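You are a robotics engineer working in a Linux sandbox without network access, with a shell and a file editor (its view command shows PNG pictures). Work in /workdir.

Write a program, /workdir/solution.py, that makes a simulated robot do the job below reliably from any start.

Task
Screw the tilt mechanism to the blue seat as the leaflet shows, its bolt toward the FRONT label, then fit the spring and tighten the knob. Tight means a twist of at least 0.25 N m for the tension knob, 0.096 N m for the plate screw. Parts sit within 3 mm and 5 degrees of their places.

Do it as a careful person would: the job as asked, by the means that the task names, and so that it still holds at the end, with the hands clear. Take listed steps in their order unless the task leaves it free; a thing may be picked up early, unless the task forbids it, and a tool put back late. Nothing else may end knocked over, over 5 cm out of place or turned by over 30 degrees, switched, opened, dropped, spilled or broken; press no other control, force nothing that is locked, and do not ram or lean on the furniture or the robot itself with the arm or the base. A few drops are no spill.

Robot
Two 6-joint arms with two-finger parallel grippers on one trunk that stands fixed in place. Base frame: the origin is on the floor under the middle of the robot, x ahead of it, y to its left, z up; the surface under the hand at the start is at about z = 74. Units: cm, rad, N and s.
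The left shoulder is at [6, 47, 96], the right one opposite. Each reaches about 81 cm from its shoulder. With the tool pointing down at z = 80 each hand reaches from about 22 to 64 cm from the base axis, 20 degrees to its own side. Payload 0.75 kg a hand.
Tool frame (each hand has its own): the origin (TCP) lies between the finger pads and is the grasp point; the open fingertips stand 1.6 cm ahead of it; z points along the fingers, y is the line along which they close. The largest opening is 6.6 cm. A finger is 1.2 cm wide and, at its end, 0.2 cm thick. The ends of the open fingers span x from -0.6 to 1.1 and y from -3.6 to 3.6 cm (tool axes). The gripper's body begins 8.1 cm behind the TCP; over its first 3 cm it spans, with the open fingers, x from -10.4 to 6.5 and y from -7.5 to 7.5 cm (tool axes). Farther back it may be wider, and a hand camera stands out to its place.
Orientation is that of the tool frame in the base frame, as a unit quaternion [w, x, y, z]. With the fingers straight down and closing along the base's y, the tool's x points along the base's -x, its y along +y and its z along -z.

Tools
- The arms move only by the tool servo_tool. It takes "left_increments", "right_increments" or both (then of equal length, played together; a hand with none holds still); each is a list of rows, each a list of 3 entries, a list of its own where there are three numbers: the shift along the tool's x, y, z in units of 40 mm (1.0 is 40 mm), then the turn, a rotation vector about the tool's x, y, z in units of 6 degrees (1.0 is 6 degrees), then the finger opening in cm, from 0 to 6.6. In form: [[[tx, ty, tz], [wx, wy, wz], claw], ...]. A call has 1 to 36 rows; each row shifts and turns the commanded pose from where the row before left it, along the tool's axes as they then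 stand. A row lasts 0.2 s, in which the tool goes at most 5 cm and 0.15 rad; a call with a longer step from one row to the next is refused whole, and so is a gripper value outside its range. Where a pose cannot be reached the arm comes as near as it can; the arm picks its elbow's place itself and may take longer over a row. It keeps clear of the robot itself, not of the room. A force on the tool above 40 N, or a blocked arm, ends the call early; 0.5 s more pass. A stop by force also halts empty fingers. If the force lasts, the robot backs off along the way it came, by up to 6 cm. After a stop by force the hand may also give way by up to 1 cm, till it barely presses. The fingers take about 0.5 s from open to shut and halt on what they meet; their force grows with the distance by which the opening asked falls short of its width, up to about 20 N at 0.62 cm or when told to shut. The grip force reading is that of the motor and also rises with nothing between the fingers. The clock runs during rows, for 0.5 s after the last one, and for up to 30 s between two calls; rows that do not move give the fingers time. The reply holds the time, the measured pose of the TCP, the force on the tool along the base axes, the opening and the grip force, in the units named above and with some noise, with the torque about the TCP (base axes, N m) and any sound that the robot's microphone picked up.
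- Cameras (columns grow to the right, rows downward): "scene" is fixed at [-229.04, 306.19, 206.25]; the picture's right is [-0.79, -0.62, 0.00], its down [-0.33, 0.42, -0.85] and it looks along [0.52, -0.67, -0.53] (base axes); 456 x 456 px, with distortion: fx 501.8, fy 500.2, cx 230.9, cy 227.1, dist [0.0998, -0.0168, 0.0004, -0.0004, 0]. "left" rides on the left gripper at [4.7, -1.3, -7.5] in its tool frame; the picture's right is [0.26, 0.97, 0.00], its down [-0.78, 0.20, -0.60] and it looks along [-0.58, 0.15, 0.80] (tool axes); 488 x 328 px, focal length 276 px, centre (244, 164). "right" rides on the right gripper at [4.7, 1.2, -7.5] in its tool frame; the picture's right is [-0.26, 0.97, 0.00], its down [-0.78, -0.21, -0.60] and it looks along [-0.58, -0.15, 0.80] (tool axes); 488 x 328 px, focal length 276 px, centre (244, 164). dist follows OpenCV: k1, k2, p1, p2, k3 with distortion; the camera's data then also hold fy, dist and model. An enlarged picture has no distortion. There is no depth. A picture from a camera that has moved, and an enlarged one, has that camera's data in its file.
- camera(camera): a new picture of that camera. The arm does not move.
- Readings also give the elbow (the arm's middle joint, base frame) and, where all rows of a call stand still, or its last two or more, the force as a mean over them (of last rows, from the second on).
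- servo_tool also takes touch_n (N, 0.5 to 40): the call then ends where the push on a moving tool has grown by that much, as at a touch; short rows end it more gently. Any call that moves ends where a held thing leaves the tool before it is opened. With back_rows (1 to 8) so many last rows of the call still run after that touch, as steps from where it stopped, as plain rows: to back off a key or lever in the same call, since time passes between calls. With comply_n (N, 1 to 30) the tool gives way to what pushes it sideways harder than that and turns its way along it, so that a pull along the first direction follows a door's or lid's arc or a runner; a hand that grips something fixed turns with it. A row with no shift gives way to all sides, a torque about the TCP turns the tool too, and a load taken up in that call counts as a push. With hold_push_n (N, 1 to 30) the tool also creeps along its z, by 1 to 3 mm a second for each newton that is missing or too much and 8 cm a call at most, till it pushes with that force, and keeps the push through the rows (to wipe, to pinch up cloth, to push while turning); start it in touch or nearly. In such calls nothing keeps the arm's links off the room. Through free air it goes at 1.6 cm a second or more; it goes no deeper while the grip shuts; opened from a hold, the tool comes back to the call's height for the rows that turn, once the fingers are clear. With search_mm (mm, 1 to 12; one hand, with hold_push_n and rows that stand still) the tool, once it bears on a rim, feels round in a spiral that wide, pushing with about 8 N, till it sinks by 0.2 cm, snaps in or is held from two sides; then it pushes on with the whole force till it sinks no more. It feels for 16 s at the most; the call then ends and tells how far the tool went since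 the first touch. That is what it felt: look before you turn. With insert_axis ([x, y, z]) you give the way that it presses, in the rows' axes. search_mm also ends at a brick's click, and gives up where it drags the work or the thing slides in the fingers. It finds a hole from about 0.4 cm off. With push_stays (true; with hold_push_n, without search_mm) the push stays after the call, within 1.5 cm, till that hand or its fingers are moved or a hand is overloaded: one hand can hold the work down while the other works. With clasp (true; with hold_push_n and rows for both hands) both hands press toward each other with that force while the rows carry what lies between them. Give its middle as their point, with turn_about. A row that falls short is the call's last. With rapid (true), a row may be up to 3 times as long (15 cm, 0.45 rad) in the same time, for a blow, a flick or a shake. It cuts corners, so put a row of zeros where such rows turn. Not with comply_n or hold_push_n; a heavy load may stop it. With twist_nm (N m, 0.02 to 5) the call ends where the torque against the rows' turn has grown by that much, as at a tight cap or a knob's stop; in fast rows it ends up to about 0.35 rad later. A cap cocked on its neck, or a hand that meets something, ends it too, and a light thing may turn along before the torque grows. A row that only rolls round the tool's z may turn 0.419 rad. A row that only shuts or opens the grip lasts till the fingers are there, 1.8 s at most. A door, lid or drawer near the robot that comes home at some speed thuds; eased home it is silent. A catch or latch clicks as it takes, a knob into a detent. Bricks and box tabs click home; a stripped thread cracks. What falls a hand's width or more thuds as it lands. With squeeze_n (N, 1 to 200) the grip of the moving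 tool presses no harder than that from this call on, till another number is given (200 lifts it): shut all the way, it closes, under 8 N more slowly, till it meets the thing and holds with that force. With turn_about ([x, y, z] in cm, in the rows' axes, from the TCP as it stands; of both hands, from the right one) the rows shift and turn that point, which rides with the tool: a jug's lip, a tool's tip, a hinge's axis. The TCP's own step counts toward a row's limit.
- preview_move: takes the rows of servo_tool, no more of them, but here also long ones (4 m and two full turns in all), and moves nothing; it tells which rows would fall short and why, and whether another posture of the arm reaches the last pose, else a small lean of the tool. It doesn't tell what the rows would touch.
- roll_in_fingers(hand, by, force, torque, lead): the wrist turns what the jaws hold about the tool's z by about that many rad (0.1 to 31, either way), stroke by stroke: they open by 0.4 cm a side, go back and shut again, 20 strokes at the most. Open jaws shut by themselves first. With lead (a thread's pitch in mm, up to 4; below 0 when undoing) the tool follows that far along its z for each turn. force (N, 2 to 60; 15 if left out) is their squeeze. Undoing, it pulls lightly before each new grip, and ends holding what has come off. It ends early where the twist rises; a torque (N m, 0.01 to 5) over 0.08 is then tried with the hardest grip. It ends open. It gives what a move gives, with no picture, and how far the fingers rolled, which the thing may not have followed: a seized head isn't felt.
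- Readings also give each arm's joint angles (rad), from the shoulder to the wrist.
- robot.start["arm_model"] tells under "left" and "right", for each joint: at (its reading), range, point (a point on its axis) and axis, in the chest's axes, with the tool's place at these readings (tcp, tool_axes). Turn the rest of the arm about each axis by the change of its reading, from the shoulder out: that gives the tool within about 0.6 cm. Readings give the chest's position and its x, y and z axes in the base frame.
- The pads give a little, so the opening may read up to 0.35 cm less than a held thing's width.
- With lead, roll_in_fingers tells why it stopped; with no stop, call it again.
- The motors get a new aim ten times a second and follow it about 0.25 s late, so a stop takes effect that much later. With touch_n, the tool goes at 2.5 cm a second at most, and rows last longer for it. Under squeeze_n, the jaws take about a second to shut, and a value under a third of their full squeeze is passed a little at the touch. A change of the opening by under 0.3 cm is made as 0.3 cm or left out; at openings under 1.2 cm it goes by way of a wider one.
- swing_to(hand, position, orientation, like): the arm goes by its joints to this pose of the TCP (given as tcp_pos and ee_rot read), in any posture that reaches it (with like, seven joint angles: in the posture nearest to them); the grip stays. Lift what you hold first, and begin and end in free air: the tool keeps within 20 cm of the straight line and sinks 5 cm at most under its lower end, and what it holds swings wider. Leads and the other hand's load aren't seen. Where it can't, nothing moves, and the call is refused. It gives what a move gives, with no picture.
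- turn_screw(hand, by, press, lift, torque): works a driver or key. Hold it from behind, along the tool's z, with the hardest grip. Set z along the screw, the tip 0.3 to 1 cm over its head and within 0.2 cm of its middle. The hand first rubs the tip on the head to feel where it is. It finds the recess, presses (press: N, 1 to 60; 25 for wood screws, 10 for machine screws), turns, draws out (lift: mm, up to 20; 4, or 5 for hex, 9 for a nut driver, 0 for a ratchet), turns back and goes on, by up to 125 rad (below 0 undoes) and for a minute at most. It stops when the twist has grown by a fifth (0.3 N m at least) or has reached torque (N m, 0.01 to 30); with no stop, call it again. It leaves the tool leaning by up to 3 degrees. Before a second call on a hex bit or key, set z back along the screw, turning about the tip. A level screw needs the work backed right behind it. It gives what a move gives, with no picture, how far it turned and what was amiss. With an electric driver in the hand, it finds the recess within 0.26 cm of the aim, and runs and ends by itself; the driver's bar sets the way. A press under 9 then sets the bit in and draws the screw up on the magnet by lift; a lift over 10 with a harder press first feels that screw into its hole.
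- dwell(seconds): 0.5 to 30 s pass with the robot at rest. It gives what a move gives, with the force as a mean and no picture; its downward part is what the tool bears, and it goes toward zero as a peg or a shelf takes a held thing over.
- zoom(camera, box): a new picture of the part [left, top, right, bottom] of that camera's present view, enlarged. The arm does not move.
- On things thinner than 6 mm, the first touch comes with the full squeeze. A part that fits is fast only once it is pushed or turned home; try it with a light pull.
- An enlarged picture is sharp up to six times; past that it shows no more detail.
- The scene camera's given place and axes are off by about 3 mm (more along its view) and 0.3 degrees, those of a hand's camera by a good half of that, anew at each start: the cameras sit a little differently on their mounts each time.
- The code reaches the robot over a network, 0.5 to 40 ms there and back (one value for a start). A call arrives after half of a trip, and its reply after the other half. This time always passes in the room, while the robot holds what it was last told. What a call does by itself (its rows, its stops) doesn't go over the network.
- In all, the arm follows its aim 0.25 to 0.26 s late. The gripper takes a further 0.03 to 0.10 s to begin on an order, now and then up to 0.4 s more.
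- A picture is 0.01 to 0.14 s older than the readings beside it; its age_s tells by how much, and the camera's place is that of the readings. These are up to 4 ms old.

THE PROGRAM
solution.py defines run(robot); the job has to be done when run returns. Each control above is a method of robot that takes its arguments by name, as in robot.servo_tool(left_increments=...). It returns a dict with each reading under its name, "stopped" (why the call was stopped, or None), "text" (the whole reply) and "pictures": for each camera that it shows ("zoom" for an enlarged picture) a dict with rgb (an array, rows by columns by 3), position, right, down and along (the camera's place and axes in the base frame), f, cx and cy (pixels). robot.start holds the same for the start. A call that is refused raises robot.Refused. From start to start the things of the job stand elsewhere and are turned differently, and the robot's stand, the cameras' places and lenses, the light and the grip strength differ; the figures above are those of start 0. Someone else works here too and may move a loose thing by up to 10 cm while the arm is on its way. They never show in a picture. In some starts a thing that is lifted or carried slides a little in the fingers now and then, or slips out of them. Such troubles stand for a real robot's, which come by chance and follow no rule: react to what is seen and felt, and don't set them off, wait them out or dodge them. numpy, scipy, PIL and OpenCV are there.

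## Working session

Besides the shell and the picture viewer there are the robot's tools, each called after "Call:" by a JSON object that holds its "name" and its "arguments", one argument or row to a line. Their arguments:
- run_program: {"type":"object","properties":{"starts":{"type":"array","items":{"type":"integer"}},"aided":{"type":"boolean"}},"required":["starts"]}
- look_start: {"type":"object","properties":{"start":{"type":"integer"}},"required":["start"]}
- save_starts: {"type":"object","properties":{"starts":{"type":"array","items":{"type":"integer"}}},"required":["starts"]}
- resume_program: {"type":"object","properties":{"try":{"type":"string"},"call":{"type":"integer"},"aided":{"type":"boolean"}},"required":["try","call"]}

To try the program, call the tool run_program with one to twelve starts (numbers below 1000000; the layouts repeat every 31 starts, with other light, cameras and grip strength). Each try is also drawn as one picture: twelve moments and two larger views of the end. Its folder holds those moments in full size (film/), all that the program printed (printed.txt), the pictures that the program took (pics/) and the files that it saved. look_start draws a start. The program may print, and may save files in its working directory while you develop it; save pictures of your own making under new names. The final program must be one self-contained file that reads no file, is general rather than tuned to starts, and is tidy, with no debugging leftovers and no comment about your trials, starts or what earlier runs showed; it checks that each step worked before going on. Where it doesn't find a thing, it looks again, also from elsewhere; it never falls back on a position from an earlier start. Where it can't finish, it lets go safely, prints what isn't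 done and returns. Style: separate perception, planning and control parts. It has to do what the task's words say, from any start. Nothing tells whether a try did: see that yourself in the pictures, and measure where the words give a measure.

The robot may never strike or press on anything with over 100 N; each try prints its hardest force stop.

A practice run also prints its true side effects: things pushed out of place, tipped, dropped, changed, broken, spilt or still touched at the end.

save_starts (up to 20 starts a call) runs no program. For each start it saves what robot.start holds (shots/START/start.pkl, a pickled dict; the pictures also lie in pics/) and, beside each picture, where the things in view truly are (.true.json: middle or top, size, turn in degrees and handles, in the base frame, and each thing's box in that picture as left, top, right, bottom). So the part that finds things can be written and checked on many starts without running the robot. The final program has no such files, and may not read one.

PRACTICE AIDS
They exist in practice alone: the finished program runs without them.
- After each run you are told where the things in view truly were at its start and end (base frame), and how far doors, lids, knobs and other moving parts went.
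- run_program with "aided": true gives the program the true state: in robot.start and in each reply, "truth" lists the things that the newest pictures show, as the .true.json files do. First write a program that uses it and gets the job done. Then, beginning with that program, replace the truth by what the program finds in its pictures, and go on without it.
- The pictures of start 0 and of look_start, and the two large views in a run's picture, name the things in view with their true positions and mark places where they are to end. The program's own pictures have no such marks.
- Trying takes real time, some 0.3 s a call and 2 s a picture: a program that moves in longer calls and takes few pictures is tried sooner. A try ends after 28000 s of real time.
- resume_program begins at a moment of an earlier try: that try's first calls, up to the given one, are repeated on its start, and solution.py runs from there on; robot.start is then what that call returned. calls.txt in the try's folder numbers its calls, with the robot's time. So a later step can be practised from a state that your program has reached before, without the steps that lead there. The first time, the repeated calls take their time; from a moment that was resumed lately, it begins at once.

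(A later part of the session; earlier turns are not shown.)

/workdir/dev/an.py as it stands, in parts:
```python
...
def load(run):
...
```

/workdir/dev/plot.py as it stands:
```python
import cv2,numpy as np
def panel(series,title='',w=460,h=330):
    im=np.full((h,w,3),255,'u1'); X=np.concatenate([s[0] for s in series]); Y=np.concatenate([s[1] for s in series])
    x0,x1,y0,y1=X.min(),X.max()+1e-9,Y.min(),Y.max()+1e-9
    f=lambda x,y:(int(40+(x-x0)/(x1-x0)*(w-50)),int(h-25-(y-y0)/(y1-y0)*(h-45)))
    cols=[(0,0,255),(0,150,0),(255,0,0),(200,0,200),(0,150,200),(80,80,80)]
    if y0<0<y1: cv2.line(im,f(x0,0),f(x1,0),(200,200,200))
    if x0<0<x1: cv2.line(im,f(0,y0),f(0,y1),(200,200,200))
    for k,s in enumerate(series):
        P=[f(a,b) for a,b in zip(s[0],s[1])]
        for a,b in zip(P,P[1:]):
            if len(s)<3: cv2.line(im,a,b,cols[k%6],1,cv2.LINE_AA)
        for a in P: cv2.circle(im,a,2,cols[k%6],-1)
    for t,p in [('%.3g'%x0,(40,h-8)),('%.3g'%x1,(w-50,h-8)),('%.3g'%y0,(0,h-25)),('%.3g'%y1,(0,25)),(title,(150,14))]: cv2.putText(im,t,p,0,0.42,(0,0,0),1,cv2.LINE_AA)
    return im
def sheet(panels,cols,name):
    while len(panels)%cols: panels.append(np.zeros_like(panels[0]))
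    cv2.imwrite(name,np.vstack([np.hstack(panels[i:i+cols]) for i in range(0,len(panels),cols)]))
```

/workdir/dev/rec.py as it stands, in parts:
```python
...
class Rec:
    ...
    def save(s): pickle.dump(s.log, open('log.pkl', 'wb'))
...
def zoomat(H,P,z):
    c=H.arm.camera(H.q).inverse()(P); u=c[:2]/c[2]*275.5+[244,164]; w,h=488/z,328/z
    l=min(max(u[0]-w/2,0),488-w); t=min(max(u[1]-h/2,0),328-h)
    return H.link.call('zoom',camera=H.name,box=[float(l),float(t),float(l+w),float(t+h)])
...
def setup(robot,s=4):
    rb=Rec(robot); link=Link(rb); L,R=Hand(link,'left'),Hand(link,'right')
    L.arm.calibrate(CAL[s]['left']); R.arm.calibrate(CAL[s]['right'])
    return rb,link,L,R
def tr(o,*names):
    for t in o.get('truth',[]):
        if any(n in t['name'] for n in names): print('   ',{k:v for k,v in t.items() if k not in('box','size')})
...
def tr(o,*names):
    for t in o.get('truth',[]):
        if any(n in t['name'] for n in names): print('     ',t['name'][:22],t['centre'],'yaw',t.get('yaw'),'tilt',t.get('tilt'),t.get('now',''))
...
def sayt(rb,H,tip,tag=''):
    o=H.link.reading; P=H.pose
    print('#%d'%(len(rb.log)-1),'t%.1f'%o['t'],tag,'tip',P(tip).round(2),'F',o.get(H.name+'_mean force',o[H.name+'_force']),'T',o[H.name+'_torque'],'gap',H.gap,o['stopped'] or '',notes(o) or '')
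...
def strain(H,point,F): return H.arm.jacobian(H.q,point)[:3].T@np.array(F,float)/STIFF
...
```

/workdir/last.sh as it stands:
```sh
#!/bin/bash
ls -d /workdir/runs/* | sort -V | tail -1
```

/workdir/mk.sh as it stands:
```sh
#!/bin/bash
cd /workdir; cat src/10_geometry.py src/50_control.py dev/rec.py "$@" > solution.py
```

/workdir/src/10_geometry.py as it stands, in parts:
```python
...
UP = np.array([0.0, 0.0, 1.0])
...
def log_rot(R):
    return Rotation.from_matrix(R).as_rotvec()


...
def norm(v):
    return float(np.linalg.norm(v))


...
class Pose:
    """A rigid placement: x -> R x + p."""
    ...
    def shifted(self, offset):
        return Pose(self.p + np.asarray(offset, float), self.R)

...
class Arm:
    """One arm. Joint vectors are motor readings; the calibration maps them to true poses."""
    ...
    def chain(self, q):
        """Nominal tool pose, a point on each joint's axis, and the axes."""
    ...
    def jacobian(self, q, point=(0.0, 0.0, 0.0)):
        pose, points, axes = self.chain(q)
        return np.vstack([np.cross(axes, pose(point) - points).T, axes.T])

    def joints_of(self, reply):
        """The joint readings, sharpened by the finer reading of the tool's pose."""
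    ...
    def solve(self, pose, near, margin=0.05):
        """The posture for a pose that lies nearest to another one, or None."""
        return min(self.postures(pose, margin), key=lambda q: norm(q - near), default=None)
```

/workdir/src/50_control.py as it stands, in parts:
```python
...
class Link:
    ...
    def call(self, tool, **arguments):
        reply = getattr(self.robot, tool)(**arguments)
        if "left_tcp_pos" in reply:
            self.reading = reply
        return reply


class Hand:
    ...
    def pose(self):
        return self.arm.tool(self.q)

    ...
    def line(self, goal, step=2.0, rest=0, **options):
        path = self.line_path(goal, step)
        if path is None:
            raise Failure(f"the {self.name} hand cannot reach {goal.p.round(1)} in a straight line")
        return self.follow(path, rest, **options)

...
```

View /workdir/m1.png

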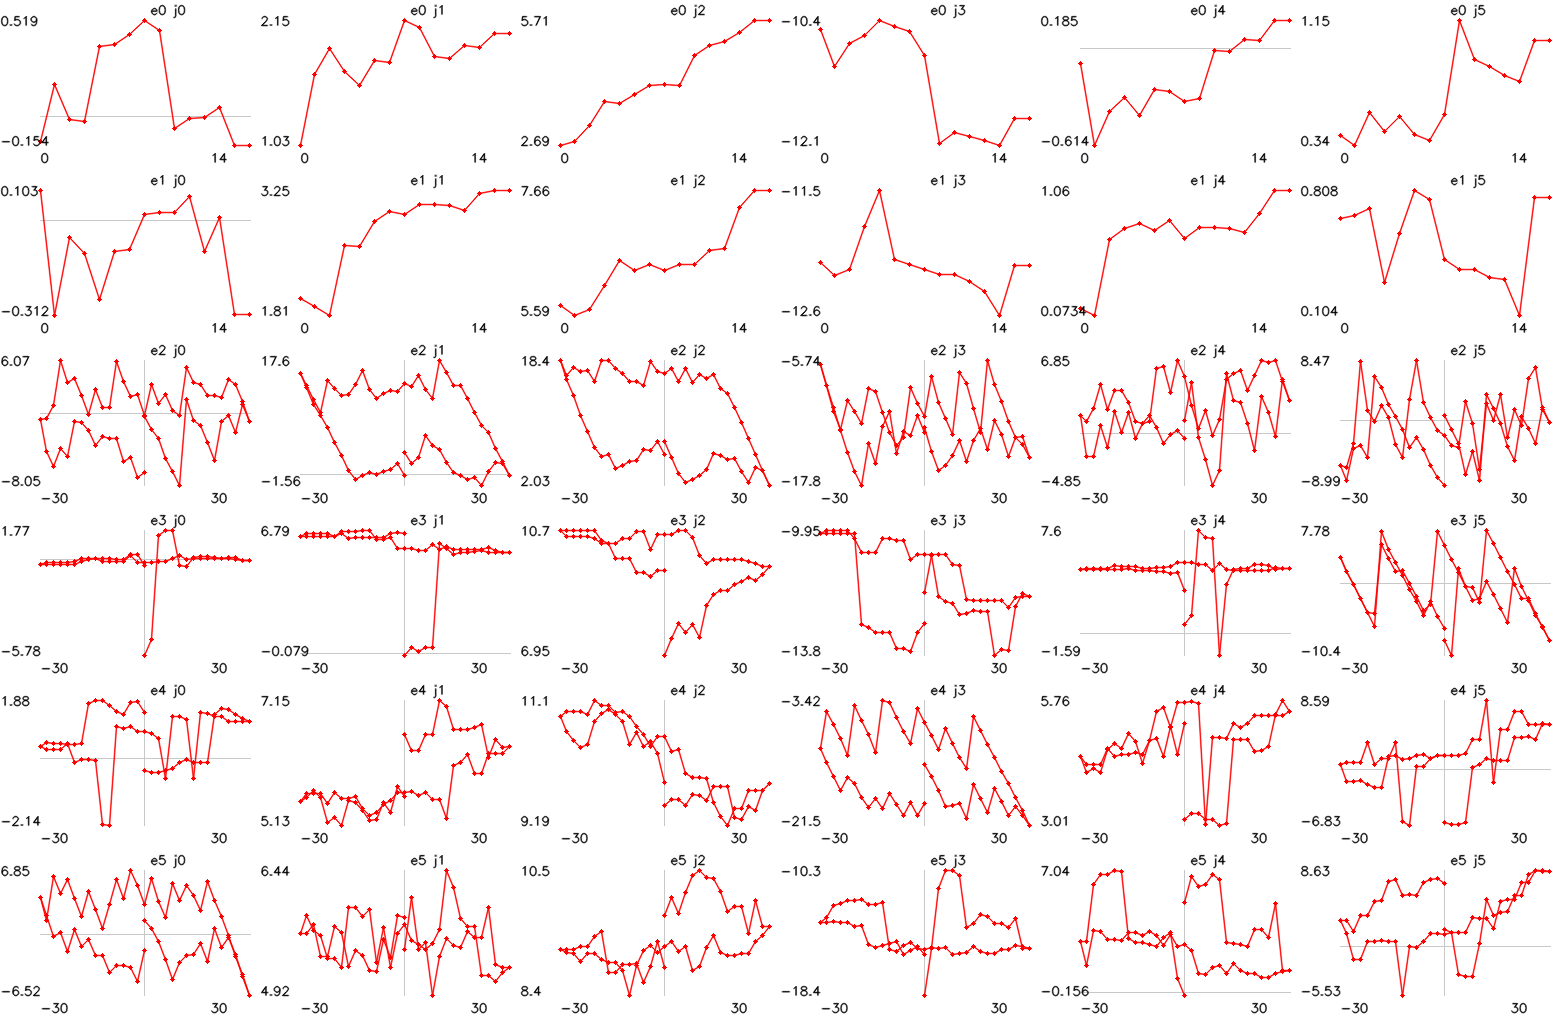

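```bash
cd /workdir; cat > t10.py <<'EOF'
exec(open('dev/off.py').read())
L=pickle.load(open('runs/026_start8/log.pkl','rb')); A=Arm('right',L[0][2])
S=[(kw,o) for n,kw,o in L if n=='swing_to']
q0=np.delete(S[0][0]['like'],2)
np.set_printoptions(precision=4)
for kw,o in S[30+61:30+122]:
    c=np.delete(kw['like'],2)
    print('%5.1f'%((c-q0)[5]*1e3),((A.joints_of(o)-q0)*1e3).round(1),np.array(kw['orientation']),o['right_ee_rot'],o['t'])
EOF
python t10.py
```

```text
  0.0 [ -5.8  -0.1   7.  -11.9   0.6  -8.4] [ 0.3791 -0.5614  0.6691  0.3056] [0.376, -0.565, 0.67, 0.302] 191.4
  2.0 [ -4.9   0.3   7.4 -10.7   1.3  -8.4] [ 0.3787 -0.5608  0.6697  0.306 ] [0.375, -0.565, 0.67, 0.302] 192.1
  4.0 [  1.4   0.1   7.9 -12.    7.6   6.1] [ 0.3784 -0.5601  0.6703  0.3063] [0.373, -0.561, 0.674, 0.303] 192.8
  6.0 [  1.7   0.3   7.6 -12.1   7.    5.6] [ 0.3781 -0.5594  0.6708  0.3067] [0.373, -0.562, 0.673, 0.304] 193.5
  8.0 [  1.8   0.3   7.9 -12.2   7.    5.6] [ 0.3778 -0.5587  0.6714  0.3071] [0.373, -0.562, 0.673, 0.304] 194.2
 10.0 [ -0.4   6.    7.5 -12.5  -1.6   7.8] [ 0.3775 -0.5581  0.6719  0.3075] [0.369, -0.561, 0.674, 0.308] 195.0
 12.0 [ -0.4   5.8   8.4 -12.5   3.6  12.3] [ 0.3772 -0.5574  0.6725  0.3079] [0.369, -0.559, 0.676, 0.307] 195.7
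 14.0 [  0.1   5.5   8.8 -12.4   4.7  12.3] [ 0.3769 -0.5567  0.673   0.3082] [0.369, -0.559, 0.676, 0.307] 196.4
 16.0 [  0.1   5.6   8.9 -12.4   4.7  12.3] [ 0.3766 -0.5561  0.6736  0.3086] [0.369, -0.559, 0.676, 0.307] 197.1
 18.0 [  0.1   5.6   8.9 -12.4   4.7  12.3] [ 0.3763 -0.5554  0.6742  0.309 ] [0.369, -0.559, 0.676, 0.307] 197.8
 20.0 [  0.1   5.6   9.1 -13.8   5.1  22.2] [ 0.376  -0.5547  0.6747  0.3094] [0.367, -0.556, 0.679, 0.308] 198.6
 22.0 [  0.    5.7   9.2 -13.6   5.   21.5] [ 0.3757 -0.554   0.6753  0.3097] [0.367, -0.556, 0.679, 0.308] 199.3
 24.0 [  0.1   5.6   9.3 -13.6   5.   21.5] [ 0.3754 -0.5534  0.6758  0.3101] [0.367, -0.556, 0.679, 0.308] 200.0
 26.0 [  0.1   5.6   9.2 -12.3   4.7  21.4] [ 0.375  -0.5527  0.6764  0.3105] [0.368, -0.556, 0.679, 0.309] 200.7
 28.0 [ -0.1   5.6   9.4 -11.9   4.8  21.7] [ 0.3747 -0.552   0.6769  0.3109] [0.368, -0.555, 0.679, 0.309] 201.4
 30.0 [ -0.    5.6   9.6 -12.    4.8  21.6] [ 0.3744 -0.5513  0.6775  0.3112] [0.368, -0.555, 0.679, 0.309] 202.2
 28.0 [ -0.    5.6   9.6 -12.    4.8  21.6] [ 0.3747 -0.552   0.6769  0.3109] [0.368, -0.555, 0.679, 0.309] 202.9
 26.0 [ -0.    5.7   9.7 -12.    4.8  21.6] [ 0.375  -0.5527  0.6764  0.3105] [0.368, -0.555, 0.679, 0.309] 203.6
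 24.0 [  0.1   5.8   9.7 -12.3   4.6  21.8] [ 0.3754 -0.5534  0.6758  0.3101] [0.367, -0.555, 0.679, 0.309] 204.3
 22.0 [  0.    5.7   9.8 -12.1   4.6  19.8] [ 0.3757 -0.554   0.6753  0.3097] [0.368, -0.556, 0.679, 0.309] 205.0
 20.0 [  0.    5.7   9.8 -12.1   4.6  19.8] [ 0.376  -0.5547  0.6747  0.3094] [0.368, -0.556, 0.679, 0.309] 205.8
 18.0 [  0.    5.7   9.8 -12.1   4.6  19.8] [ 0.3763 -0.5554  0.6742  0.309 ] [0.368, -0.556, 0.679, 0.309] 206.5
 16.0 [  0.    5.7   9.8 -12.1   4.6  19.8] [ 0.3766 -0.5561  0.6736  0.3086] [0.368, -0.556, 0.679, 0.309] 207.2
 14.0 [  0.    5.7   9.8 -12.1   4.6  19.8] [ 0.3769 -0.5567  0.673   0.3082] [0.368, -0.556, 0.679, 0.309] 207.9
 12.0 [ -0.    5.9   9.7 -12.1   4.7  19.8] [ 0.3772 -0.5574  0.6725  0.3079] [0.368, -0.556, 0.679, 0.309] 208.6
 10.0 [  0.2   5.7   9.9 -11.1   5.1   7.1] [ 0.3775 -0.5581  0.6719  0.3075] [0.37, -0.56, 0.675, 0.306] 209.4
  8.0 [  0.1   6.   10.5 -11.    4.6   7.4] [ 0.3778 -0.5587  0.6714  0.3071] [0.369, -0.56, 0.675, 0.307] 210.1
  6.0 [ -0.2   5.7  10.7 -10.7   5.1   5.5] [ 0.3781 -0.5594  0.6708  0.3067] [0.37, -0.56, 0.675, 0.306] 210.8
  4.0 [ -0.2   5.7  10.7 -10.7   5.1   5.5] [ 0.3784 -0.5601  0.6703  0.3063] [0.37, -0.56, 0.675, 0.306] 211.5
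  2.0 [ -0.2   5.8  10.6 -10.7   5.2   5.5] [ 0.3787 -0.5608  0.6697  0.306 ] [0.37, -0.56, 0.675, 0.306] 212.2
  0.0 [ -0.2   5.8  10.6 -10.7   5.2   5.5] [ 0.3791 -0.5614  0.6691  0.3056] [0.37, -0.56, 0.675, 0.306] 213.0
 -2.0 [ -0.2   5.8  10.6 -10.7   5.2   5.5] [ 0.3794 -0.5621  0.6686  0.3052] [0.37, -0.56, 0.675, 0.306] 213.7
 -4.0 [  0.3   6.4  10.1 -10.9   4.9  -7.1] [ 0.3797 -0.5628  0.668   0.3048] [0.372, -0.565, 0.671, 0.304] 214.4
 -6.0 [ -0.2   6.2  10.6 -10.3   4.8 -10. ] [ 0.38   -0.5634  0.6674  0.3044] [0.372, -0.565, 0.671, 0.304] 215.1
 -8.0 [ -0.2   6.2  10.6 -10.3   4.8 -10. ] [ 0.3803 -0.5641  0.6669  0.3041] [0.372, -0.565, 0.671, 0.304] 215.8
-10.0 [ -0.1   6.8  10.4 -10.2   4.8 -10.1] [ 0.3806 -0.5648  0.6663  0.3037] [0.372, -0.565, 0.671, 0.304] 216.6
-12.0 [ -0.1   6.8  10.4 -10.2   4.8 -10.1] [ 0.3809 -0.5654  0.6658  0.3033] [0.372, -0.565, 0.671, 0.304] 217.3
-14.0 [  0.    6.7  10.3 -10.6   4.9 -12.3] [ 0.3812 -0.5661  0.6652  0.3029] [0.372, -0.566, 0.67, 0.303] 218.0
-16.0 [  0.    6.7  10.3 -10.6   4.9 -12.3] [ 0.3815 -0.5668  0.6646  0.3025] [0.372, -0.566, 0.67, 0.303] 218.7
-18.0 [  0.    6.7  10.3 -10.6   4.9 -12.3] [ 0.3818 -0.5674  0.6641  0.3022] [0.372, -0.566, 0.67, 0.303] 219.5
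-20.0 [ -0.1   6.4  10.4 -10.2   5.  -24.4] [ 0.3821 -0.5681  0.6635  0.3018] [0.375, -0.57, 0.667, 0.301] 220.2
-22.0 [ -0.2   6.6  10.5 -10.    4.8 -26.2] [ 0.3824 -0.5688  0.6629  0.3014] [0.375, -0.57, 0.666, 0.301] 220.9
-24.0 [ -0.2   6.6  10.5 -10.    4.8 -26.2] [ 0.3827 -0.5694  0.6623  0.301 ] [0.375, -0.57, 0.666, 0.301] 221.6
-26.0 [ -0.2   6.6  10.5 -10.    4.8 -26.2] [ 0.383  -0.5701  0.6618  0.3006] [0.375, -0.57, 0.666, 0.301] 222.3
-28.0 [ -0.2   6.6  10.5 -10.    4.8 -26.2] [ 0.3833 -0.5707  0.6612  0.3002] [0.375, -0.57, 0.666, 0.301] 223.1
-30.0 [ -0.3   6.4  10.7 -10.1   4.7 -26.2] [ 0.3836 -0.5714  0.6606  0.2999] [0.375, -0.57, 0.666, 0.301] 223.8
-28.0 [ -0.3   6.4  10.7 -10.1   4.7 -26.2] [ 0.3833 -0.5707  0.6612  0.3002] [0.375, -0.57, 0.666, 0.301] 224.5
-26.0 [ -0.3   6.4  10.7 -10.1   4.7 -26.2] [ 0.383  -0.5701  0.6618  0.3006] [0.375, -0.57, 0.666, 0.301] 225.2
-24.0 [ -0.3   6.4  10.7 -10.1   4.7 -26.2] [ 0.3827 -0.5694  0.6623  0.301 ] [0.375, -0.57, 0.666, 0.301] 225.9
-22.0 [ -0.3   6.4  10.7 -10.1   4.7 -26.2] [ 0.3824 -0.5688  0.6629  0.3014] [0.375, -0.57, 0.666, 0.301] 226.7
-20.0 [ -0.3   6.4  10.7 -10.1   4.7 -26.2] [ 0.3821 -0.5681  0.6635  0.3018] [0.375, -0.57, 0.666, 0.301] 227.4
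-18.0 [ -0.1   6.6  10.4 -12.8   4.7 -10.5] [ 0.3818 -0.5674  0.6641  0.3022] [0.371, -0.566, 0.67, 0.303] 228.1
-16.0 [  0.    6.3  10.3 -12.9   4.8 -11. ] [ 0.3815 -0.5668  0.6646  0.3025] [0.372, -0.567, 0.67, 0.303] 228.8
-14.0 [  0.1   6.4   9.8 -13.1   4.6 -10.9] [ 0.3812 -0.5661  0.6652  0.3029] [0.372, -0.567, 0.67, 0.303] 229.5
-12.0 [  0.1   6.4   9.8 -13.1   4.6 -10.9] [ 0.3809 -0.5654  0.6658  0.3033] [0.372, -0.567, 0.67, 0.303] 230.2
-10.0 [  0.1   6.4   9.8 -13.1   4.6 -10.9] [ 0.3806 -0.5648  0.6663  0.3037] [0.372, -0.567, 0.67, 0.303] 231.0
 -8.0 [  0.    6.4   9.4 -13.6   4.5 -10.7] [ 0.3803 -0.5641  0.6669  0.3041] [0.372, -0.567, 0.67, 0.303] 231.7
 -6.0 [  0.    6.4   9.4 -13.6   4.5 -10.7] [ 0.38   -0.5634  0.6674  0.3044] [0.372, -0.567, 0.67, 0.303] 232.4
 -4.0 [  0.3   6.6   9.3 -13.7   4.4  -6.7] [ 0.3797 -0.5628  0.668   0.3048] [0.371, -0.566, 0.671, 0.304] 233.1
 -2.0 [  0.3   6.6   9.5 -13.1   4.4  -6.9] [ 0.3794 -0.5621  0.6686  0.3052] [0.371, -0.566, 0.671, 0.304] 233.8
  0.0 [ -0.4   6.6   9.5 -12.8   3.1  -6.6] [ 0.3791 -0.5614  0.6691  0.3056] [0.371, -0.565, 0.671, 0.304] 234.6
```

```bash
cd /workdir; cat > dev/e14.py <<'EOF'
def aim(H,qc,like=True):
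    P=H.arm.chain(qc)[0]; H.command=np.array(qc)
    kw=dict(like=np.insert(qc,2,0).tolist()) if like else {}
    return H.link.call('swing_to',hand=H.name,position=P.p.tolist(),orientation=np.roll(Rotation.from_matrix(P.R).as_quat(),1).tolist(),**kw)
def run(robot):
    rb,link,L,R=setup(robot,8); R.opening=0
    out=[]; rng=np.random.default_rng(0)
    try:
        R.line(R.pose.shifted([0,0,8]))
        q0=R.q; print(q0)
        for b in (0.02,0.04,0.08):
            o=[]
            for k in range(16):
                d=rng.uniform(-0.008,0.008,6)
                aim(R,q0+d-b); t=link.reading['t']; aim(R,q0+d); o.append(np.r_[d,R.q-R.command]); t=link.reading['t']-t
            o=np.array(o); print(b,t,o[:,6:].mean(0)*1e3,o[:,6:].std(0)*1e3); out.append(o)
    finally:
        rb.save(); pickle.dump(out,open('out.pkl','wb'))
EOF
./mk.sh dev/e14.py
cat > t9.py <<'EOF'
import pickle,sys
exec(open('dev/plot.py').read())
DD=pickle.load(open(sys.argv[1]+'/out.pkl','rb'))
sheet([panel([(np.array(D)[:,j]*1e3,np.array(D)[:,6+j]*1e3,0)],'e%d j%d'%(i,j),240,170) for i,D in enumerate(DD) for j in range(6)],6,'m1.png')
EOF
```

```text
(no output)
```

Call:
{"name": "resume_program", "arguments": {
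  "try": "runs/017_start8",
  "call": 96,
  "aided": true
}}

```text
start 8: the program ran to its end; ended at 200 s after 97 calls; force stops 0; side effects: ty drivers power is still touched; picture: runs/027_start8/film.png
truly, at the start (base frame, cm): blue typist seat middle [41.3, -1.5, 76.9], turned -93.0 degrees; tilt mechanism middle [46.1, 38.0, 78.9], turned -72.0 degrees; tension spring middle [37.7, -23.9, 76.0], turned -92.0 degrees; tension knob middle [37.1, -34.1, 76.4], turned 41.0 degrees; electric cross screwdriver middle [46.6, -41.3, 89.9], turned -93.0 degrees; way bar (green end pushed in: it drives in; red: o middle [46.1, -41.2, 84.8], slid to 0.5 (shut -0.5, open 0.5); cross screwdriver middle [47.0, -32.9, 84.1], turned -93.0 degrees; tool block middle [46.9, -37.0, 77.5], turned -93.0 degrees; screw block middle [26.6, -33.6, 75.0], turned -78.0 degrees; leaflet middle [77.0, 3.8, 87.3], turned -94.0 degrees
truly, at the end (base frame, cm): blue typist seat middle [41.3, -1.5, 76.9], turned -93.0 degrees; tilt mechanism middle [46.7, -1.9, 84.7], turned -93.0 degrees; tension spring middle [37.7, -23.9, 76.0], turned -92.0 degrees; tension knob middle [37.1, -34.1, 76.4], turned 41.0 degrees; plate screw middle [25.6, -28.4, 76.2], turned -78.0 degrees; plate screw middle [26.3, -31.8, 76.2], turned -78.0 degrees; plate screw middle [27.0, -35.3, 76.2], turned -78.0 degrees; plate screw middle [27.7, -38.7, 76.2], turned -78.0 degrees; electric cross screwdriver middle [24.8, -28.6, 99.9], turned -10.0 degrees; way bar (green end pushed in: it drives in; red: o middle [24.7, -28.9, 94.8], slid to 0.5 (shut -0.5, open 0.5); electric cross screwdriver shaft middle [24.8, -28.2, 89.5], turned to -0.7 degrees (shut 0.0, open 360.0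); cross screwdriver middle [47.1, -32.7, 84.1], turned -98.0 degrees; screw block middle [26.6, -33.6, 75.0], turned -78.0 degrees; tool block middle [46.7, -37.1, 77.5], turned -93.0 degrees
truly, parts that move: way bar (green end pushed in: it drives in; red: o slides from -5 (shut) to 5 (open) mm: 5 at the start, 5 to 5 on the way, 5 at the end; electric cross screwdriver shaft turns from 0 (shut) to 360 (open) degrees: -0.7 at the start, -0.7 to -0.7 on the way, -0.7 at the end
[ 0.095 -0.562  2.531 -2.015 -1.121  1.339]
0.02 0.799999999999983 [ -3.323   0.145   3.459 -17.606  -0.914  -3.227] [1.862 2.105 1.797 2.559 2.501 3.34 ]
0.04 0.6999999999999886 [ -2.544  -0.186   2.685 -18.912  -1.504  -2.493] [2.007 1.511 1.99  2.951 2.136 4.437]
0.08 0.799999999999983 [ -3.859  -0.201   2.355 -19.578  -3.48   -3.251] [2.419 2.73  1.669 2.107 3.323 5.1  ]
```

```bash
cd /workdir; python t9.py $(./last.sh)
```

```text
(no output)
```

View /workdir/m1.png

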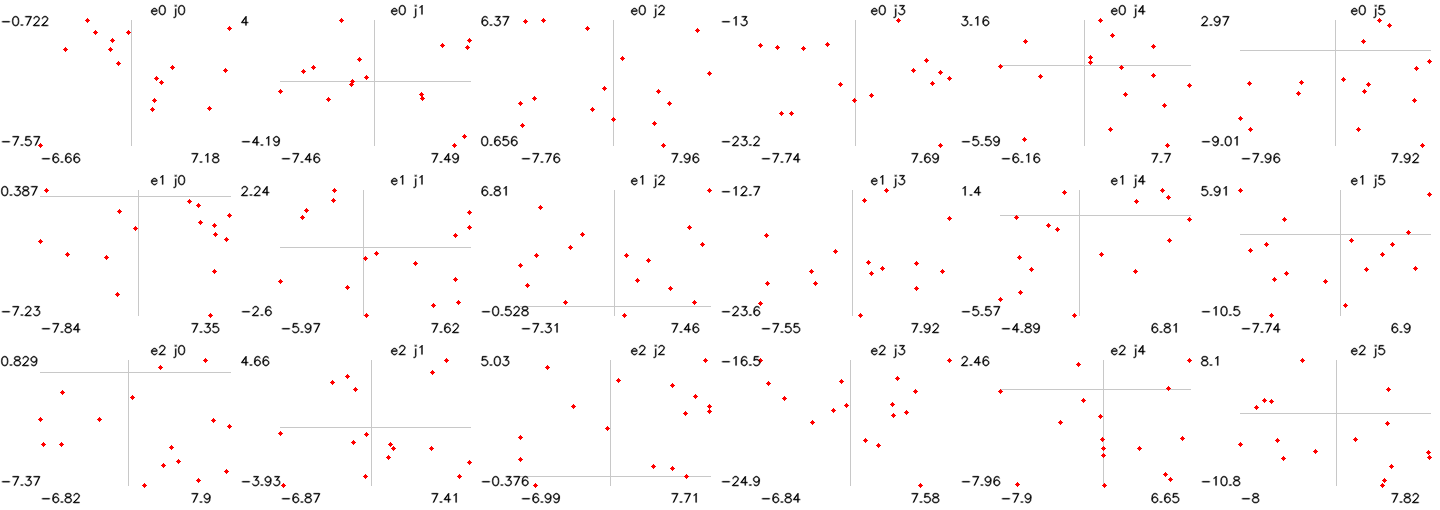

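```bash
cd /workdir; cat > t10.py <<'EOF'
exec(open('dev/off.py').read())
L=pickle.load(open('runs/027_start8/log.pkl','rb')); A=Arm('right',L[0][2])
S=[(kw,o) for n,kw,o in L if n=='swing_to']
E=[];X=[];PP=[];QQ=[]
for par in (0,1):
  s=S[par::2]
  C=np.array([np.delete(kw['like'],2) for kw,o in s]); Q=np.array([A.joints_of(o) for kw,o in s]); e=Q-C; e-=e.mean(0)
  for c,ee in zip(C,e):
    E.append(ee); X.append(A.jacobian(c)@ee); PP.append(A.chain(c)[0])
E=np.array(E);X=np.array(X)
print(E.std(0)*1e3); print(np.corrcoef(E.T)); print(X.std(0)*[10,10,10,1e3,1e3,1e3]); print(np.corrcoef(X.T))
p=np.array([P.p for P in PP]); qq=np.array([Rotation.from_matrix(P.R).as_quat() for P in PP]); RR=np.array([P.R.ravel() for P in PP]); rv=np.array([log_rot(P.R) for P in PP])
eu=np.array([Rotation.from_matrix(P.R).as_euler('xyz') for P in PP])
# periodogram of the error against each coordinate
for nm,V,ds in (('p',p,np.geomspace(0.05,0.6,600)),('q',qq,np.geomspace(0.002,0.03,600)),('R',RR,np.geomspace(0.004,0.04,600)),('rv',rv,np.geomspace(0.004,0.04,600)),('eu',eu,np.geomspace(0.004,0.04,600))):
  for k in range(V.shape[1]):
    best=(0,)
    for d in ds:
        z=np.exp(2j*np.pi*V[:,k]/d); z-=z.mean(); c=np.abs(z@(X/X.std(0)))/len(z)/z.std()
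        if c.max()>best[0]: best=(c.max().round(2),round(d,4),c.argmax())
    print(nm,k,best)
EOF
python t10.py
```

```text
[1.98  2.221 2.374 2.663 2.827 3.807]
[[ 1.    -0.315 -0.196 -0.488  0.684  0.716]
 [-0.315  1.    -0.501 -0.004 -0.682 -0.303]
 [-0.196 -0.501  1.     0.599  0.398 -0.269]
 [-0.488 -0.004  0.599  1.     0.036 -0.607]
 [ 0.684 -0.682  0.398  0.036  1.     0.386]
 [ 0.716 -0.303 -0.269 -0.607  0.386  1.   ]]
[0.366 0.24  0.503 2.048 2.608 2.373]
[[ 1.     0.168  0.58   0.076 -0.297  0.09 ]
 [ 0.168  1.     0.208  0.007  0.141 -0.082]
 [ 0.58   0.208  1.    -0.011 -0.424  0.11 ]
 [ 0.076  0.007 -0.011  1.     0.06  -0.237]
 [-0.297  0.141 -0.424  0.06   1.    -0.042]
 [ 0.09  -0.082  0.11  -0.237 -0.042  1.   ]]
p 0 (np.float64(0.28), np.float64(0.0963), np.int64(5))
p 1 (np.float64(0.23), np.float64(0.0685), np.int64(3))
p 2 (np.float64(0.3), np.float64(0.2199), np.int64(5))
q 0 (np.float64(0.35), np.float64(0.0282), np.int64(4))
q 1 (np.float64(0.32), np.float64(0.0234), np.int64(4))
q 2 (np.float64(0.26), np.float64(0.0042), np.int64(4))
q 3 (np.float64(0.25), np.float64(0.0205), np.int64(0))
R 0 (np.float64(0.26), np.float64(0.0077), np.int64(1))
R 1 (np.float64(0.26), np.float64(0.0373), np.int64(4))
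R 2 (np.float64(0.2), np.float64(0.0071), np.int64(2))
R 3 (np.float64(0.26), np.float64(0.0062), np.int64(1))
R 4 (np.float64(0.31), np.float64(0.0321), np.int64(4))
R 5 (np.float64(0.24), np.float64(0.0362), np.int64(4))
R 6 (np.float64(0.26), np.float64(0.0222), np.int64(4))
R 7 (np.float64(0.28), np.float64(0.0065), np.int64(4))
R 8 (np.float64(0.2), np.float64(0.0045), np.int64(2))
rv 0 (np.float64(0.25), np.float64(0.0073), np.int64(5))
rv 1 (np.float64(0.27), np.float64(0.005), np.int64(4))
rv 2 (np.float64(0.26), np.float64(0.04), np.int64(2))
eu 0 (np.float64(0.31), np.float64(0.0166), np.int64(5))
eu 1 (np.float64(0.27), np.float64(0.0375), np.int64(4))
eu 2 (np.float64(0.24), np.float64(0.0127), np.int64(5))
```

```bash
cd /workdir; cat > dev/e14.py <<'EOF'
def aim(H,qc,like=True):
    P=H.arm.chain(qc)[0]; H.command=np.array(qc)
    kw=dict(like=np.insert(qc,2,0).tolist()) if like else {}
    return H.link.call('swing_to',hand=H.name,position=P.p.tolist(),orientation=np.roll(Rotation.from_matrix(P.R).as_quat(),1).tolist(),**kw)
def run(robot):
    rb,link,L,R=setup(robot,8); R.opening=0
    out=[]; rng=np.random.default_rng(0)
    try:
        q0=L.q; print(q0)
        for j in (5,4):
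            e=np.eye(6)[j]; oo=[]
            for s0 in (0,0.004,0.0075):
                aim(L,q0+e*(s0-0.1)); o=[]
                for s in np.arange(s0,0.045,0.001): aim(L,q0+s*e); o.append(np.r_[s,L.q-L.command])
                oo.append(np.array(o))
            out.append(oo)
    finally:
        rb.save(); pickle.dump(out,open('out.pkl','wb'))
EOF
./mk.sh dev/e14.py
cat > t9.py <<'EOF'
import pickle,sys
exec(open('dev/plot.py').read())
DD=pickle.load(open(sys.argv[1]+'/out.pkl','rb'))
sheet([panel([(D[:,0]*1e3,D[:,1+j]*1e3) for D in oo],'e%d j%d'%(i,j),400,200) for i,oo in enumerate(DD) for j in range(6)],3,'m1.png')
EOF
```

```text
(no output)
```

Call:
{"name": "resume_program", "arguments": {
  "try": "runs/017_start8",
  "call": 96,
  "aided": true
}}

```text
start 8: the program ran to its end; ended at 308 s after 254 calls; force stops 0; side effects: ty drivers power is still touched; picture: runs/028_start8/film.png
truly, at the start (base frame, cm): blue typist seat middle [41.3, -1.5, 76.9], turned -93.0 degrees; tilt mechanism middle [46.1, 38.0, 78.9], turned -72.0 degrees; tension spring middle [37.7, -23.9, 76.0], turned -92.0 degrees; tension knob middle [37.1, -34.1, 76.4], turned 41.0 degrees; electric cross screwdriver middle [46.6, -41.3, 89.9], turned -93.0 degrees; way bar (green end pushed in: it drives in; red: o middle [46.1, -41.2, 84.8], slid to 0.5 (shut -0.5, open 0.5); cross screwdriver middle [47.0, -32.9, 84.1], turned -93.0 degrees; tool block middle [46.9, -37.0, 77.5], turned -93.0 degrees; screw block middle [26.6, -33.6, 75.0], turned -78.0 degrees; leaflet middle [77.0, 3.8, 87.3], turned -94.0 degrees
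truly, at the end (base frame, cm): blue typist seat middle [41.3, -1.5, 76.9], turned -93.0 degrees; tilt mechanism middle [46.7, -1.9, 84.7], turned -93.0 degrees; tension spring middle [37.7, -23.9, 76.0], turned -92.0 degrees; tension knob middle [37.1, -34.1, 76.4], turned 41.0 degrees; plate screw middle [25.6, -28.4, 76.2], turned -78.0 degrees; plate screw middle [26.3, -31.8, 76.2], turned -78.0 degrees; plate screw middle [27.0, -35.3, 76.2], turned -78.0 degrees; plate screw middle [27.7, -38.7, 76.2], turned -78.0 degrees; electric cross screwdriver middle [25.4, -28.6, 93.2], turned -10.0 degrees; way bar (green end pushed in: it drives in; red: o middle [25.3, -29.0, 88.1], slid to 0.5 (shut -0.5, open 0.5); electric cross screwdriver shaft middle [25.4, -28.4, 82.8], turned to -0.7 degrees (shut 0.0, open 360.0); screw block middle [26.6, -33.6, 75.0], turned -78.0 degrees; cross screwdriver middle [47.1, -32.7, 84.1], turned -98.0 degrees; tool block middle [46.7, -37.1, 77.5], turned -93.0 degrees
truly, parts that move: way bar (green end pushed in: it drives in; red: o slides from -5 (shut) to 5 (open) mm: 5 at the start, 5 to 5 on the way, 5 at the end; electric cross screwdriver shaft turns from 0 (shut) to 360 (open) degrees: -0.7 at the start, -0.7 to -0.7 on the way, -0.7 at the end
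[ 1.361  0.305  1.557  0.019  0.946 -0.116]
```

```bash
cd /workdir; python t9.py $(./last.sh)
```

```text
(no output)
```

View /workdir/m1.png

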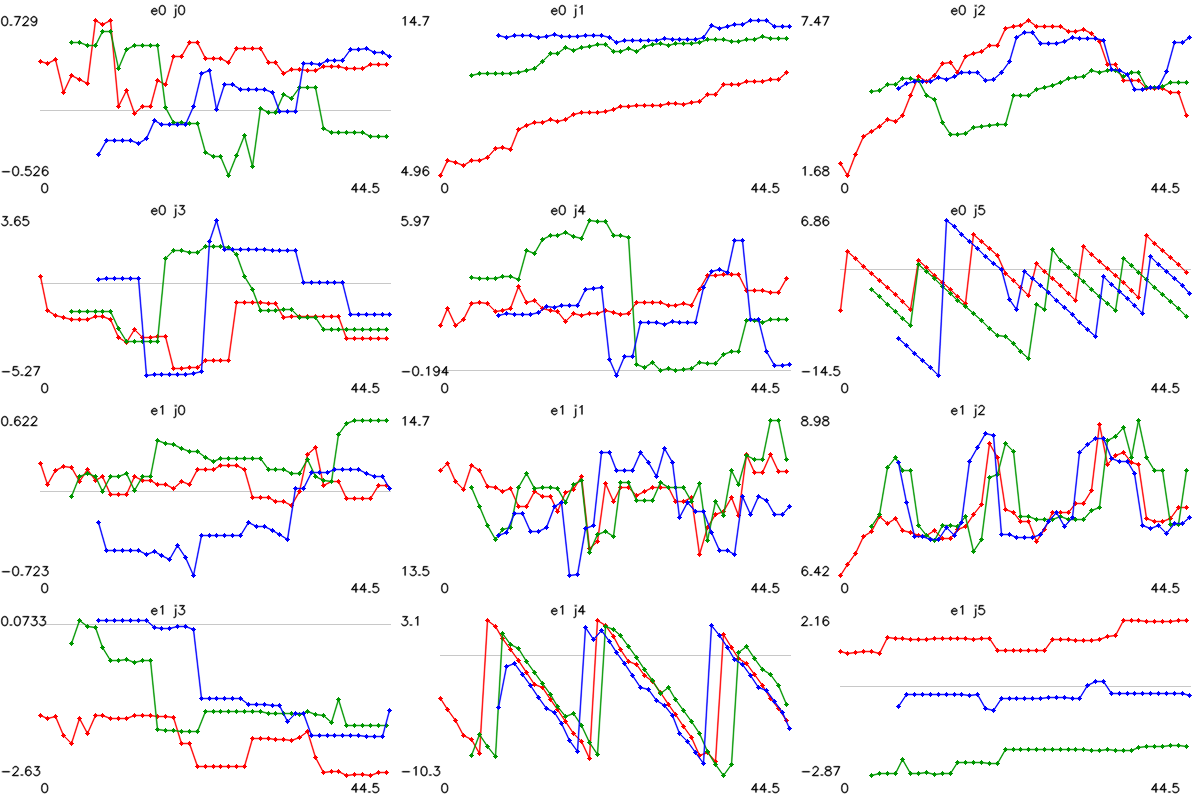

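```bash
cd /workdir; cat > dev/fine.py <<'EOF'
BAND0=np.array([0.0033,0.008,0.006,0.005,0.0035,0.002])
def aim(H,qc):
    P=H.arm.chain(qc)[0]; H.command=np.array(qc)
    return H.link.call('swing_to',hand=H.name,position=P.p.tolist(),orientation=np.roll(Rotation.from_matrix(P.R).as_quat(),1).tolist(),like=np.insert(qc,2,0).tolist())
def approach(H,goal,point,way=-UP,within=0.04,tries=8,back=1.0):
    qg=H.arm.solve(goal,H.q,0); d=np.linalg.solve(H.arm.jacobian(qg),np.r_[way,0,0,0]); s=np.sign(d)
    b=s*np.maximum(np.abs(d)*back,0.012)
    if not hasattr(H,'centre'): H.centre=np.zeros(6); H.band=BAND0.copy()
    fw,bw=[],[]
    for k in range(tries):
        aim(H,qg-b+H.centre-s*H.band)
        if k: bw.append(H.command-H.q)
        aim(H,qg+H.centre+s*H.band); fw.append(H.command-H.q)
        f=np.mean(fw,0)
        if bw: H.band=(np.clip(s*(f-np.mean(bw,0))/2,0.001,0.03)*len(bw)+BAND0*0.5)/(len(bw)+0.5)
        H.centre=f-s*H.band
        e=H.pose(point)-goal(point); lat=e-way*(e@way)
        print('   try',k,(e*10).round(2),(H.centre*1e3).round(1),(H.band*1e3).round(1))
        if k and norm(lat)<within and abs(e@way)<0.15: break
def step(H,goal,point=(0,0,0),F=(0,0,0),way=None):
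    q=H.q; qg=H.arm.solve(goal,q,0)
    d=(qg-q)/0.003 if way is None else np.linalg.solve(H.arm.jacobian(qg),np.r_[way,0,0,0])/0.004
    return aim(H,qg+H.centre+H.band*np.clip(d,-1,1)+strain(H,point,F))
def still(H,s=0.5): return H.link.call('dwell',seconds=s)
EOF
cat > dev/e15.py <<'EOF'
def run(robot):
    rb,link,L,R=setup(robot,8); R.opening=0
    tip=np.array([14.444,0.149,8.858]); S=np.array([25.95,-28.289,77.15])
    try:
        R0=R.pose.R; G=lambda dz: Pose(S+[0,0,dz]-R0@tip,R0)
        R.line(G(2.0))
        approach(R,G(0.4),tip)
        def look(tag):
            o=zoomat(L,S+[0,0,0.5],6); tr(o,'plate screw','shaft')  if 0 else None
            t=[t for t in o['truth'] if 'plate screw' in t['name'] and t['centre'][1]>-30]; sh=[t for t in o['truth'] if 'shaft' in t['name']]
            print('      ',tag,[(x['centre'],x['tilt'],x['yaw']) for x in t],[x['now'] for x in sh])
        look('hover')
        for f in (2,4,6,8):
            for dz in (0.2,0.0,-0.15,-0.3):
                step(R,G(dz),tip,way=-UP); still(R); sayt(rb,R,tip,'dz %.2f'%dz)
            look('seated')
            P=R.pose; z=P(tip)[2]-S[2]
            step(R,G(z),tip,[0,0,-f],way=-UP); still(R,1); sayt(rb,R,tip,'press %d'%f); look('pressed')
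            z=R.pose(tip)[2]-S[2]
            step(R,G(z),tip,way=-UP); still(R); sayt(rb,R,tip,'eased')
            for dz in (0,0.1,0.25,0.5,0.9):
                step(R,G(z+dz),tip,way=UP); sayt(rb,R,tip,'up %.2f'%dz)
            look('lifted')
            o=link.reading
            approach(R,G(0.4),tip) if f<8 else None
    finally:
        rb.save()
EOF
./mk.sh dev/fine.py dev/e15.py
```

```text
(no output)
```

Call:
{"name": "resume_program", "arguments": {
  "try": "runs/017_start8",
  "call": 96,
  "aided": true
}}

```text
start 8: the program ran to its end; ended at 213 s after 120 calls; force stops 0; side effects: ty drivers power is still touched; picture: runs/029_start8/film.png
truly, at the start (base frame, cm): blue typist seat middle [41.3, -1.5, 76.9], turned -93.0 degrees; tilt mechanism middle [46.1, 38.0, 78.9], turned -72.0 degrees; tension spring middle [37.7, -23.9, 76.0], turned -92.0 degrees; tension knob middle [37.1, -34.1, 76.4], turned 41.0 degrees; electric cross screwdriver middle [46.6, -41.3, 89.9], turned -93.0 degrees; way bar (green end pushed in: it drives in; red: o middle [46.1, -41.2, 84.8], slid to 0.5 (shut -0.5, open 0.5); cross screwdriver middle [47.0, -32.9, 84.1], turned -93.0 degrees; tool block middle [46.9, -37.0, 77.5], turned -93.0 degrees; screw block middle [26.6, -33.6, 75.0], turned -78.0 degrees; leaflet middle [77.0, 3.8, 87.3], turned -94.0 degrees
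truly, at the end (base frame, cm): blue typist seat middle [41.3, -1.5, 76.9], turned -93.0 degrees; tilt mechanism middle [46.7, -1.9, 84.7], turned -93.0 degrees; tension spring middle [37.7, -23.9, 76.0], turned -92.0 degrees; tension knob middle [37.1, -34.1, 76.4], turned 41.0 degrees; plate screw middle [25.5, -28.5, 76.2], turned -168.0 degrees; plate screw middle [26.2, -31.9, 76.2], turned -78.0 degrees; plate screw middle [26.9, -35.4, 76.2], turned -78.0 degrees; plate screw middle [27.7, -38.8, 76.2], turned -78.0 degrees; electric cross screwdriver middle [25.6, -28.7, 93.1], turned -11.0 degrees; way bar (green end pushed in: it drives in; red: o middle [25.5, -29.2, 88.1], slid to 0.5 (shut -0.5, open 0.5); electric cross screwdriver shaft middle [25.5, -28.7, 82.7], turned to -3127.6 degrees (shut 0.0, open 360.0); screw block middle [26.6, -33.6, 75.0], turned -78.0 degrees; cross screwdriver middle [47.1, -32.7, 84.1], turned -98.0 degrees; tool block middle [46.7, -37.1, 77.5], turned -93.0 degrees
truly, parts that move: way bar (green end pushed in: it drives in; red: o slides from -5 (shut) to 5 (open) mm: 5 at the start, 5 to 5 on the way, 5 at the end; electric cross screwdriver shaft turns from 0 (shut) to 360 (open) degrees: -0.7 at the start, -3127.6 to -0.7 on the way, -3127.6 at the end
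 25.96 -28.2   76.96] F [0.41, -0.68, 0.4] T [0.02, -0.01, 0.04] gap 4.16  
       seated [([25.5, -28.5, 76.2], 4, -146.0)] [-1304.9]
#85 t188.4 press 6 tip [ 25.92 -28.11  76.93] F [0.24, 0.28, 7.36] T [-0.06, -0.05, 0.05] gap 4.16  
       pressed [([25.4, -28.5, 76.2], 0, 37.0)] [-1847.0]
#88 t190.2 eased tip [ 25.91 -28.14  76.92] F [-0.54, -0.17, 1.89] T [0.05, -0.15, 0.04] gap 4.16  
#89 t190.9 up 0.00 tip [ 25.89 -28.25  76.96] F [0.6, -0.1, -5.3] T [0.02, -0.01, -0.03] gap 4.16  
#90 t191.6 up 0.10 tip [ 25.93 -28.28  77.06] F [0.3, -0.2, -5.0] T [-0.04, -0.03, -0.05] gap 4.16  
#91 t192.4 up 0.25 tip [ 25.91 -28.33  77.17] F [-0.2, 0.6, -5.0] T [-0.03, 0.0, -0.15] gap 4.16  
#92 t193.1 up 0.50 tip [ 25.88 -28.33  77.43] F [0.5, 0.5, -5.7] T [-0.07, -0.05, -0.14] gap 4.16  
#93 t193.8 up 0.90 tip [ 25.95 -28.36  77.83] F [0.9, 0.4, -5.3] T [-0.02, -0.03, -0.1] gap 4.16  
       lifted [([25.4, -28.5, 76.2], 0, 82.0)] [-2161.1]
   try 0 [-0.25 -0.52 -0.25] [-1.2 -6.4 -8.9 13.5 -6.2 -1.7] [2.3 9.2 6.8 5.  1.2 4.2]
   try 1 [1.09 1.22 0.46] [-0.2 -8.2 -8.1 11.2 -5.1  0.2] [3.4 7.9 6.8 4.2 3.3 1.3]
   try 2 [-0.13 -0.1  -0.2 ] [-0.3 -7.9 -8.8 10.5 -5.3 -0. ] [2.9 8.3 6.8 4.2 2.3 1.7]
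#102 t200.3 dz 0.20 tip [ 25.88 -28.27  77.34] F [0.08, -0.37, -1.42] T [0.03, -0.01, 0.1] gap 4.16  
#104 t202.0 dz 0.00 tip [ 25.94 -28.28  77.14] F [-0.07, -0.06, -1.48] T [0.01, 0.0, 0.08] gap 4.16  
#106 t203.7 dz -0.15 tip [ 25.87 -28.22  76.96] F [-0.22, -0.19, -1.22] T [0.04, 0.03, 0.09] gap 4.16  
#108 t205.5 dz -0.30 tip [ 25.94 -28.17  76.95] F [-0.1, -0.08, 0.11] T [0.05, 0.02, 0.07] gap 4.16  
       seated [([25.5, -28.5, 76.2], 2, 81.0)] [-2161.2]
#111 t207.7 press 8 tip [ 25.93 -28.16  76.93] F [1.32, -0.35, 10.18] T [0.08, -0.08, 0.07] gap 4.16  
       pressed [([25.5, -28.5, 76.2], 0, 119.0)] [-2851.6]
#114 t209.5 eased tip [ 25.92 -28.16  76.95] F [-0.65, 0.13, 1.53] T [-0.01, -0.02, 0.08] gap 4.16  
#115 t210.2 up 0.00 tip [ 25.85 -28.27  76.99] F [0.0, -1.1, -4.8] T [0.02, 0.01, -0.01] gap 4.16  
#116 t211.0 up 0.10 tip [ 25.98 -28.31  77.11] F [-0.1, 0.0, -5.5] T [0.03, 0.03, 0.04] gap 4.16  
#117 t211.7 up 0.25 tip [ 25.97 -28.29  77.2 ] F [0.3, 0.4, -5.5] T [-0.04, -0.01, -0.12] gap 4.16  
#118 t212.4 up 0.50 tip [ 25.97 -28.3   77.47] F [-0.1, 0.5, -5.2] T [-0.03, -0.03, -0.11] gap 4.16  
#119 t213.2 up 0.90 tip [ 25.99 -28.31  77.83] F [1.4, 0.2, -6.1] T [-0.04, -0.02, -0.09] gap 4.16  
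       lifted [([25.5, -28.5, 76.2], 3, -168.0)] [-3127.6]
```

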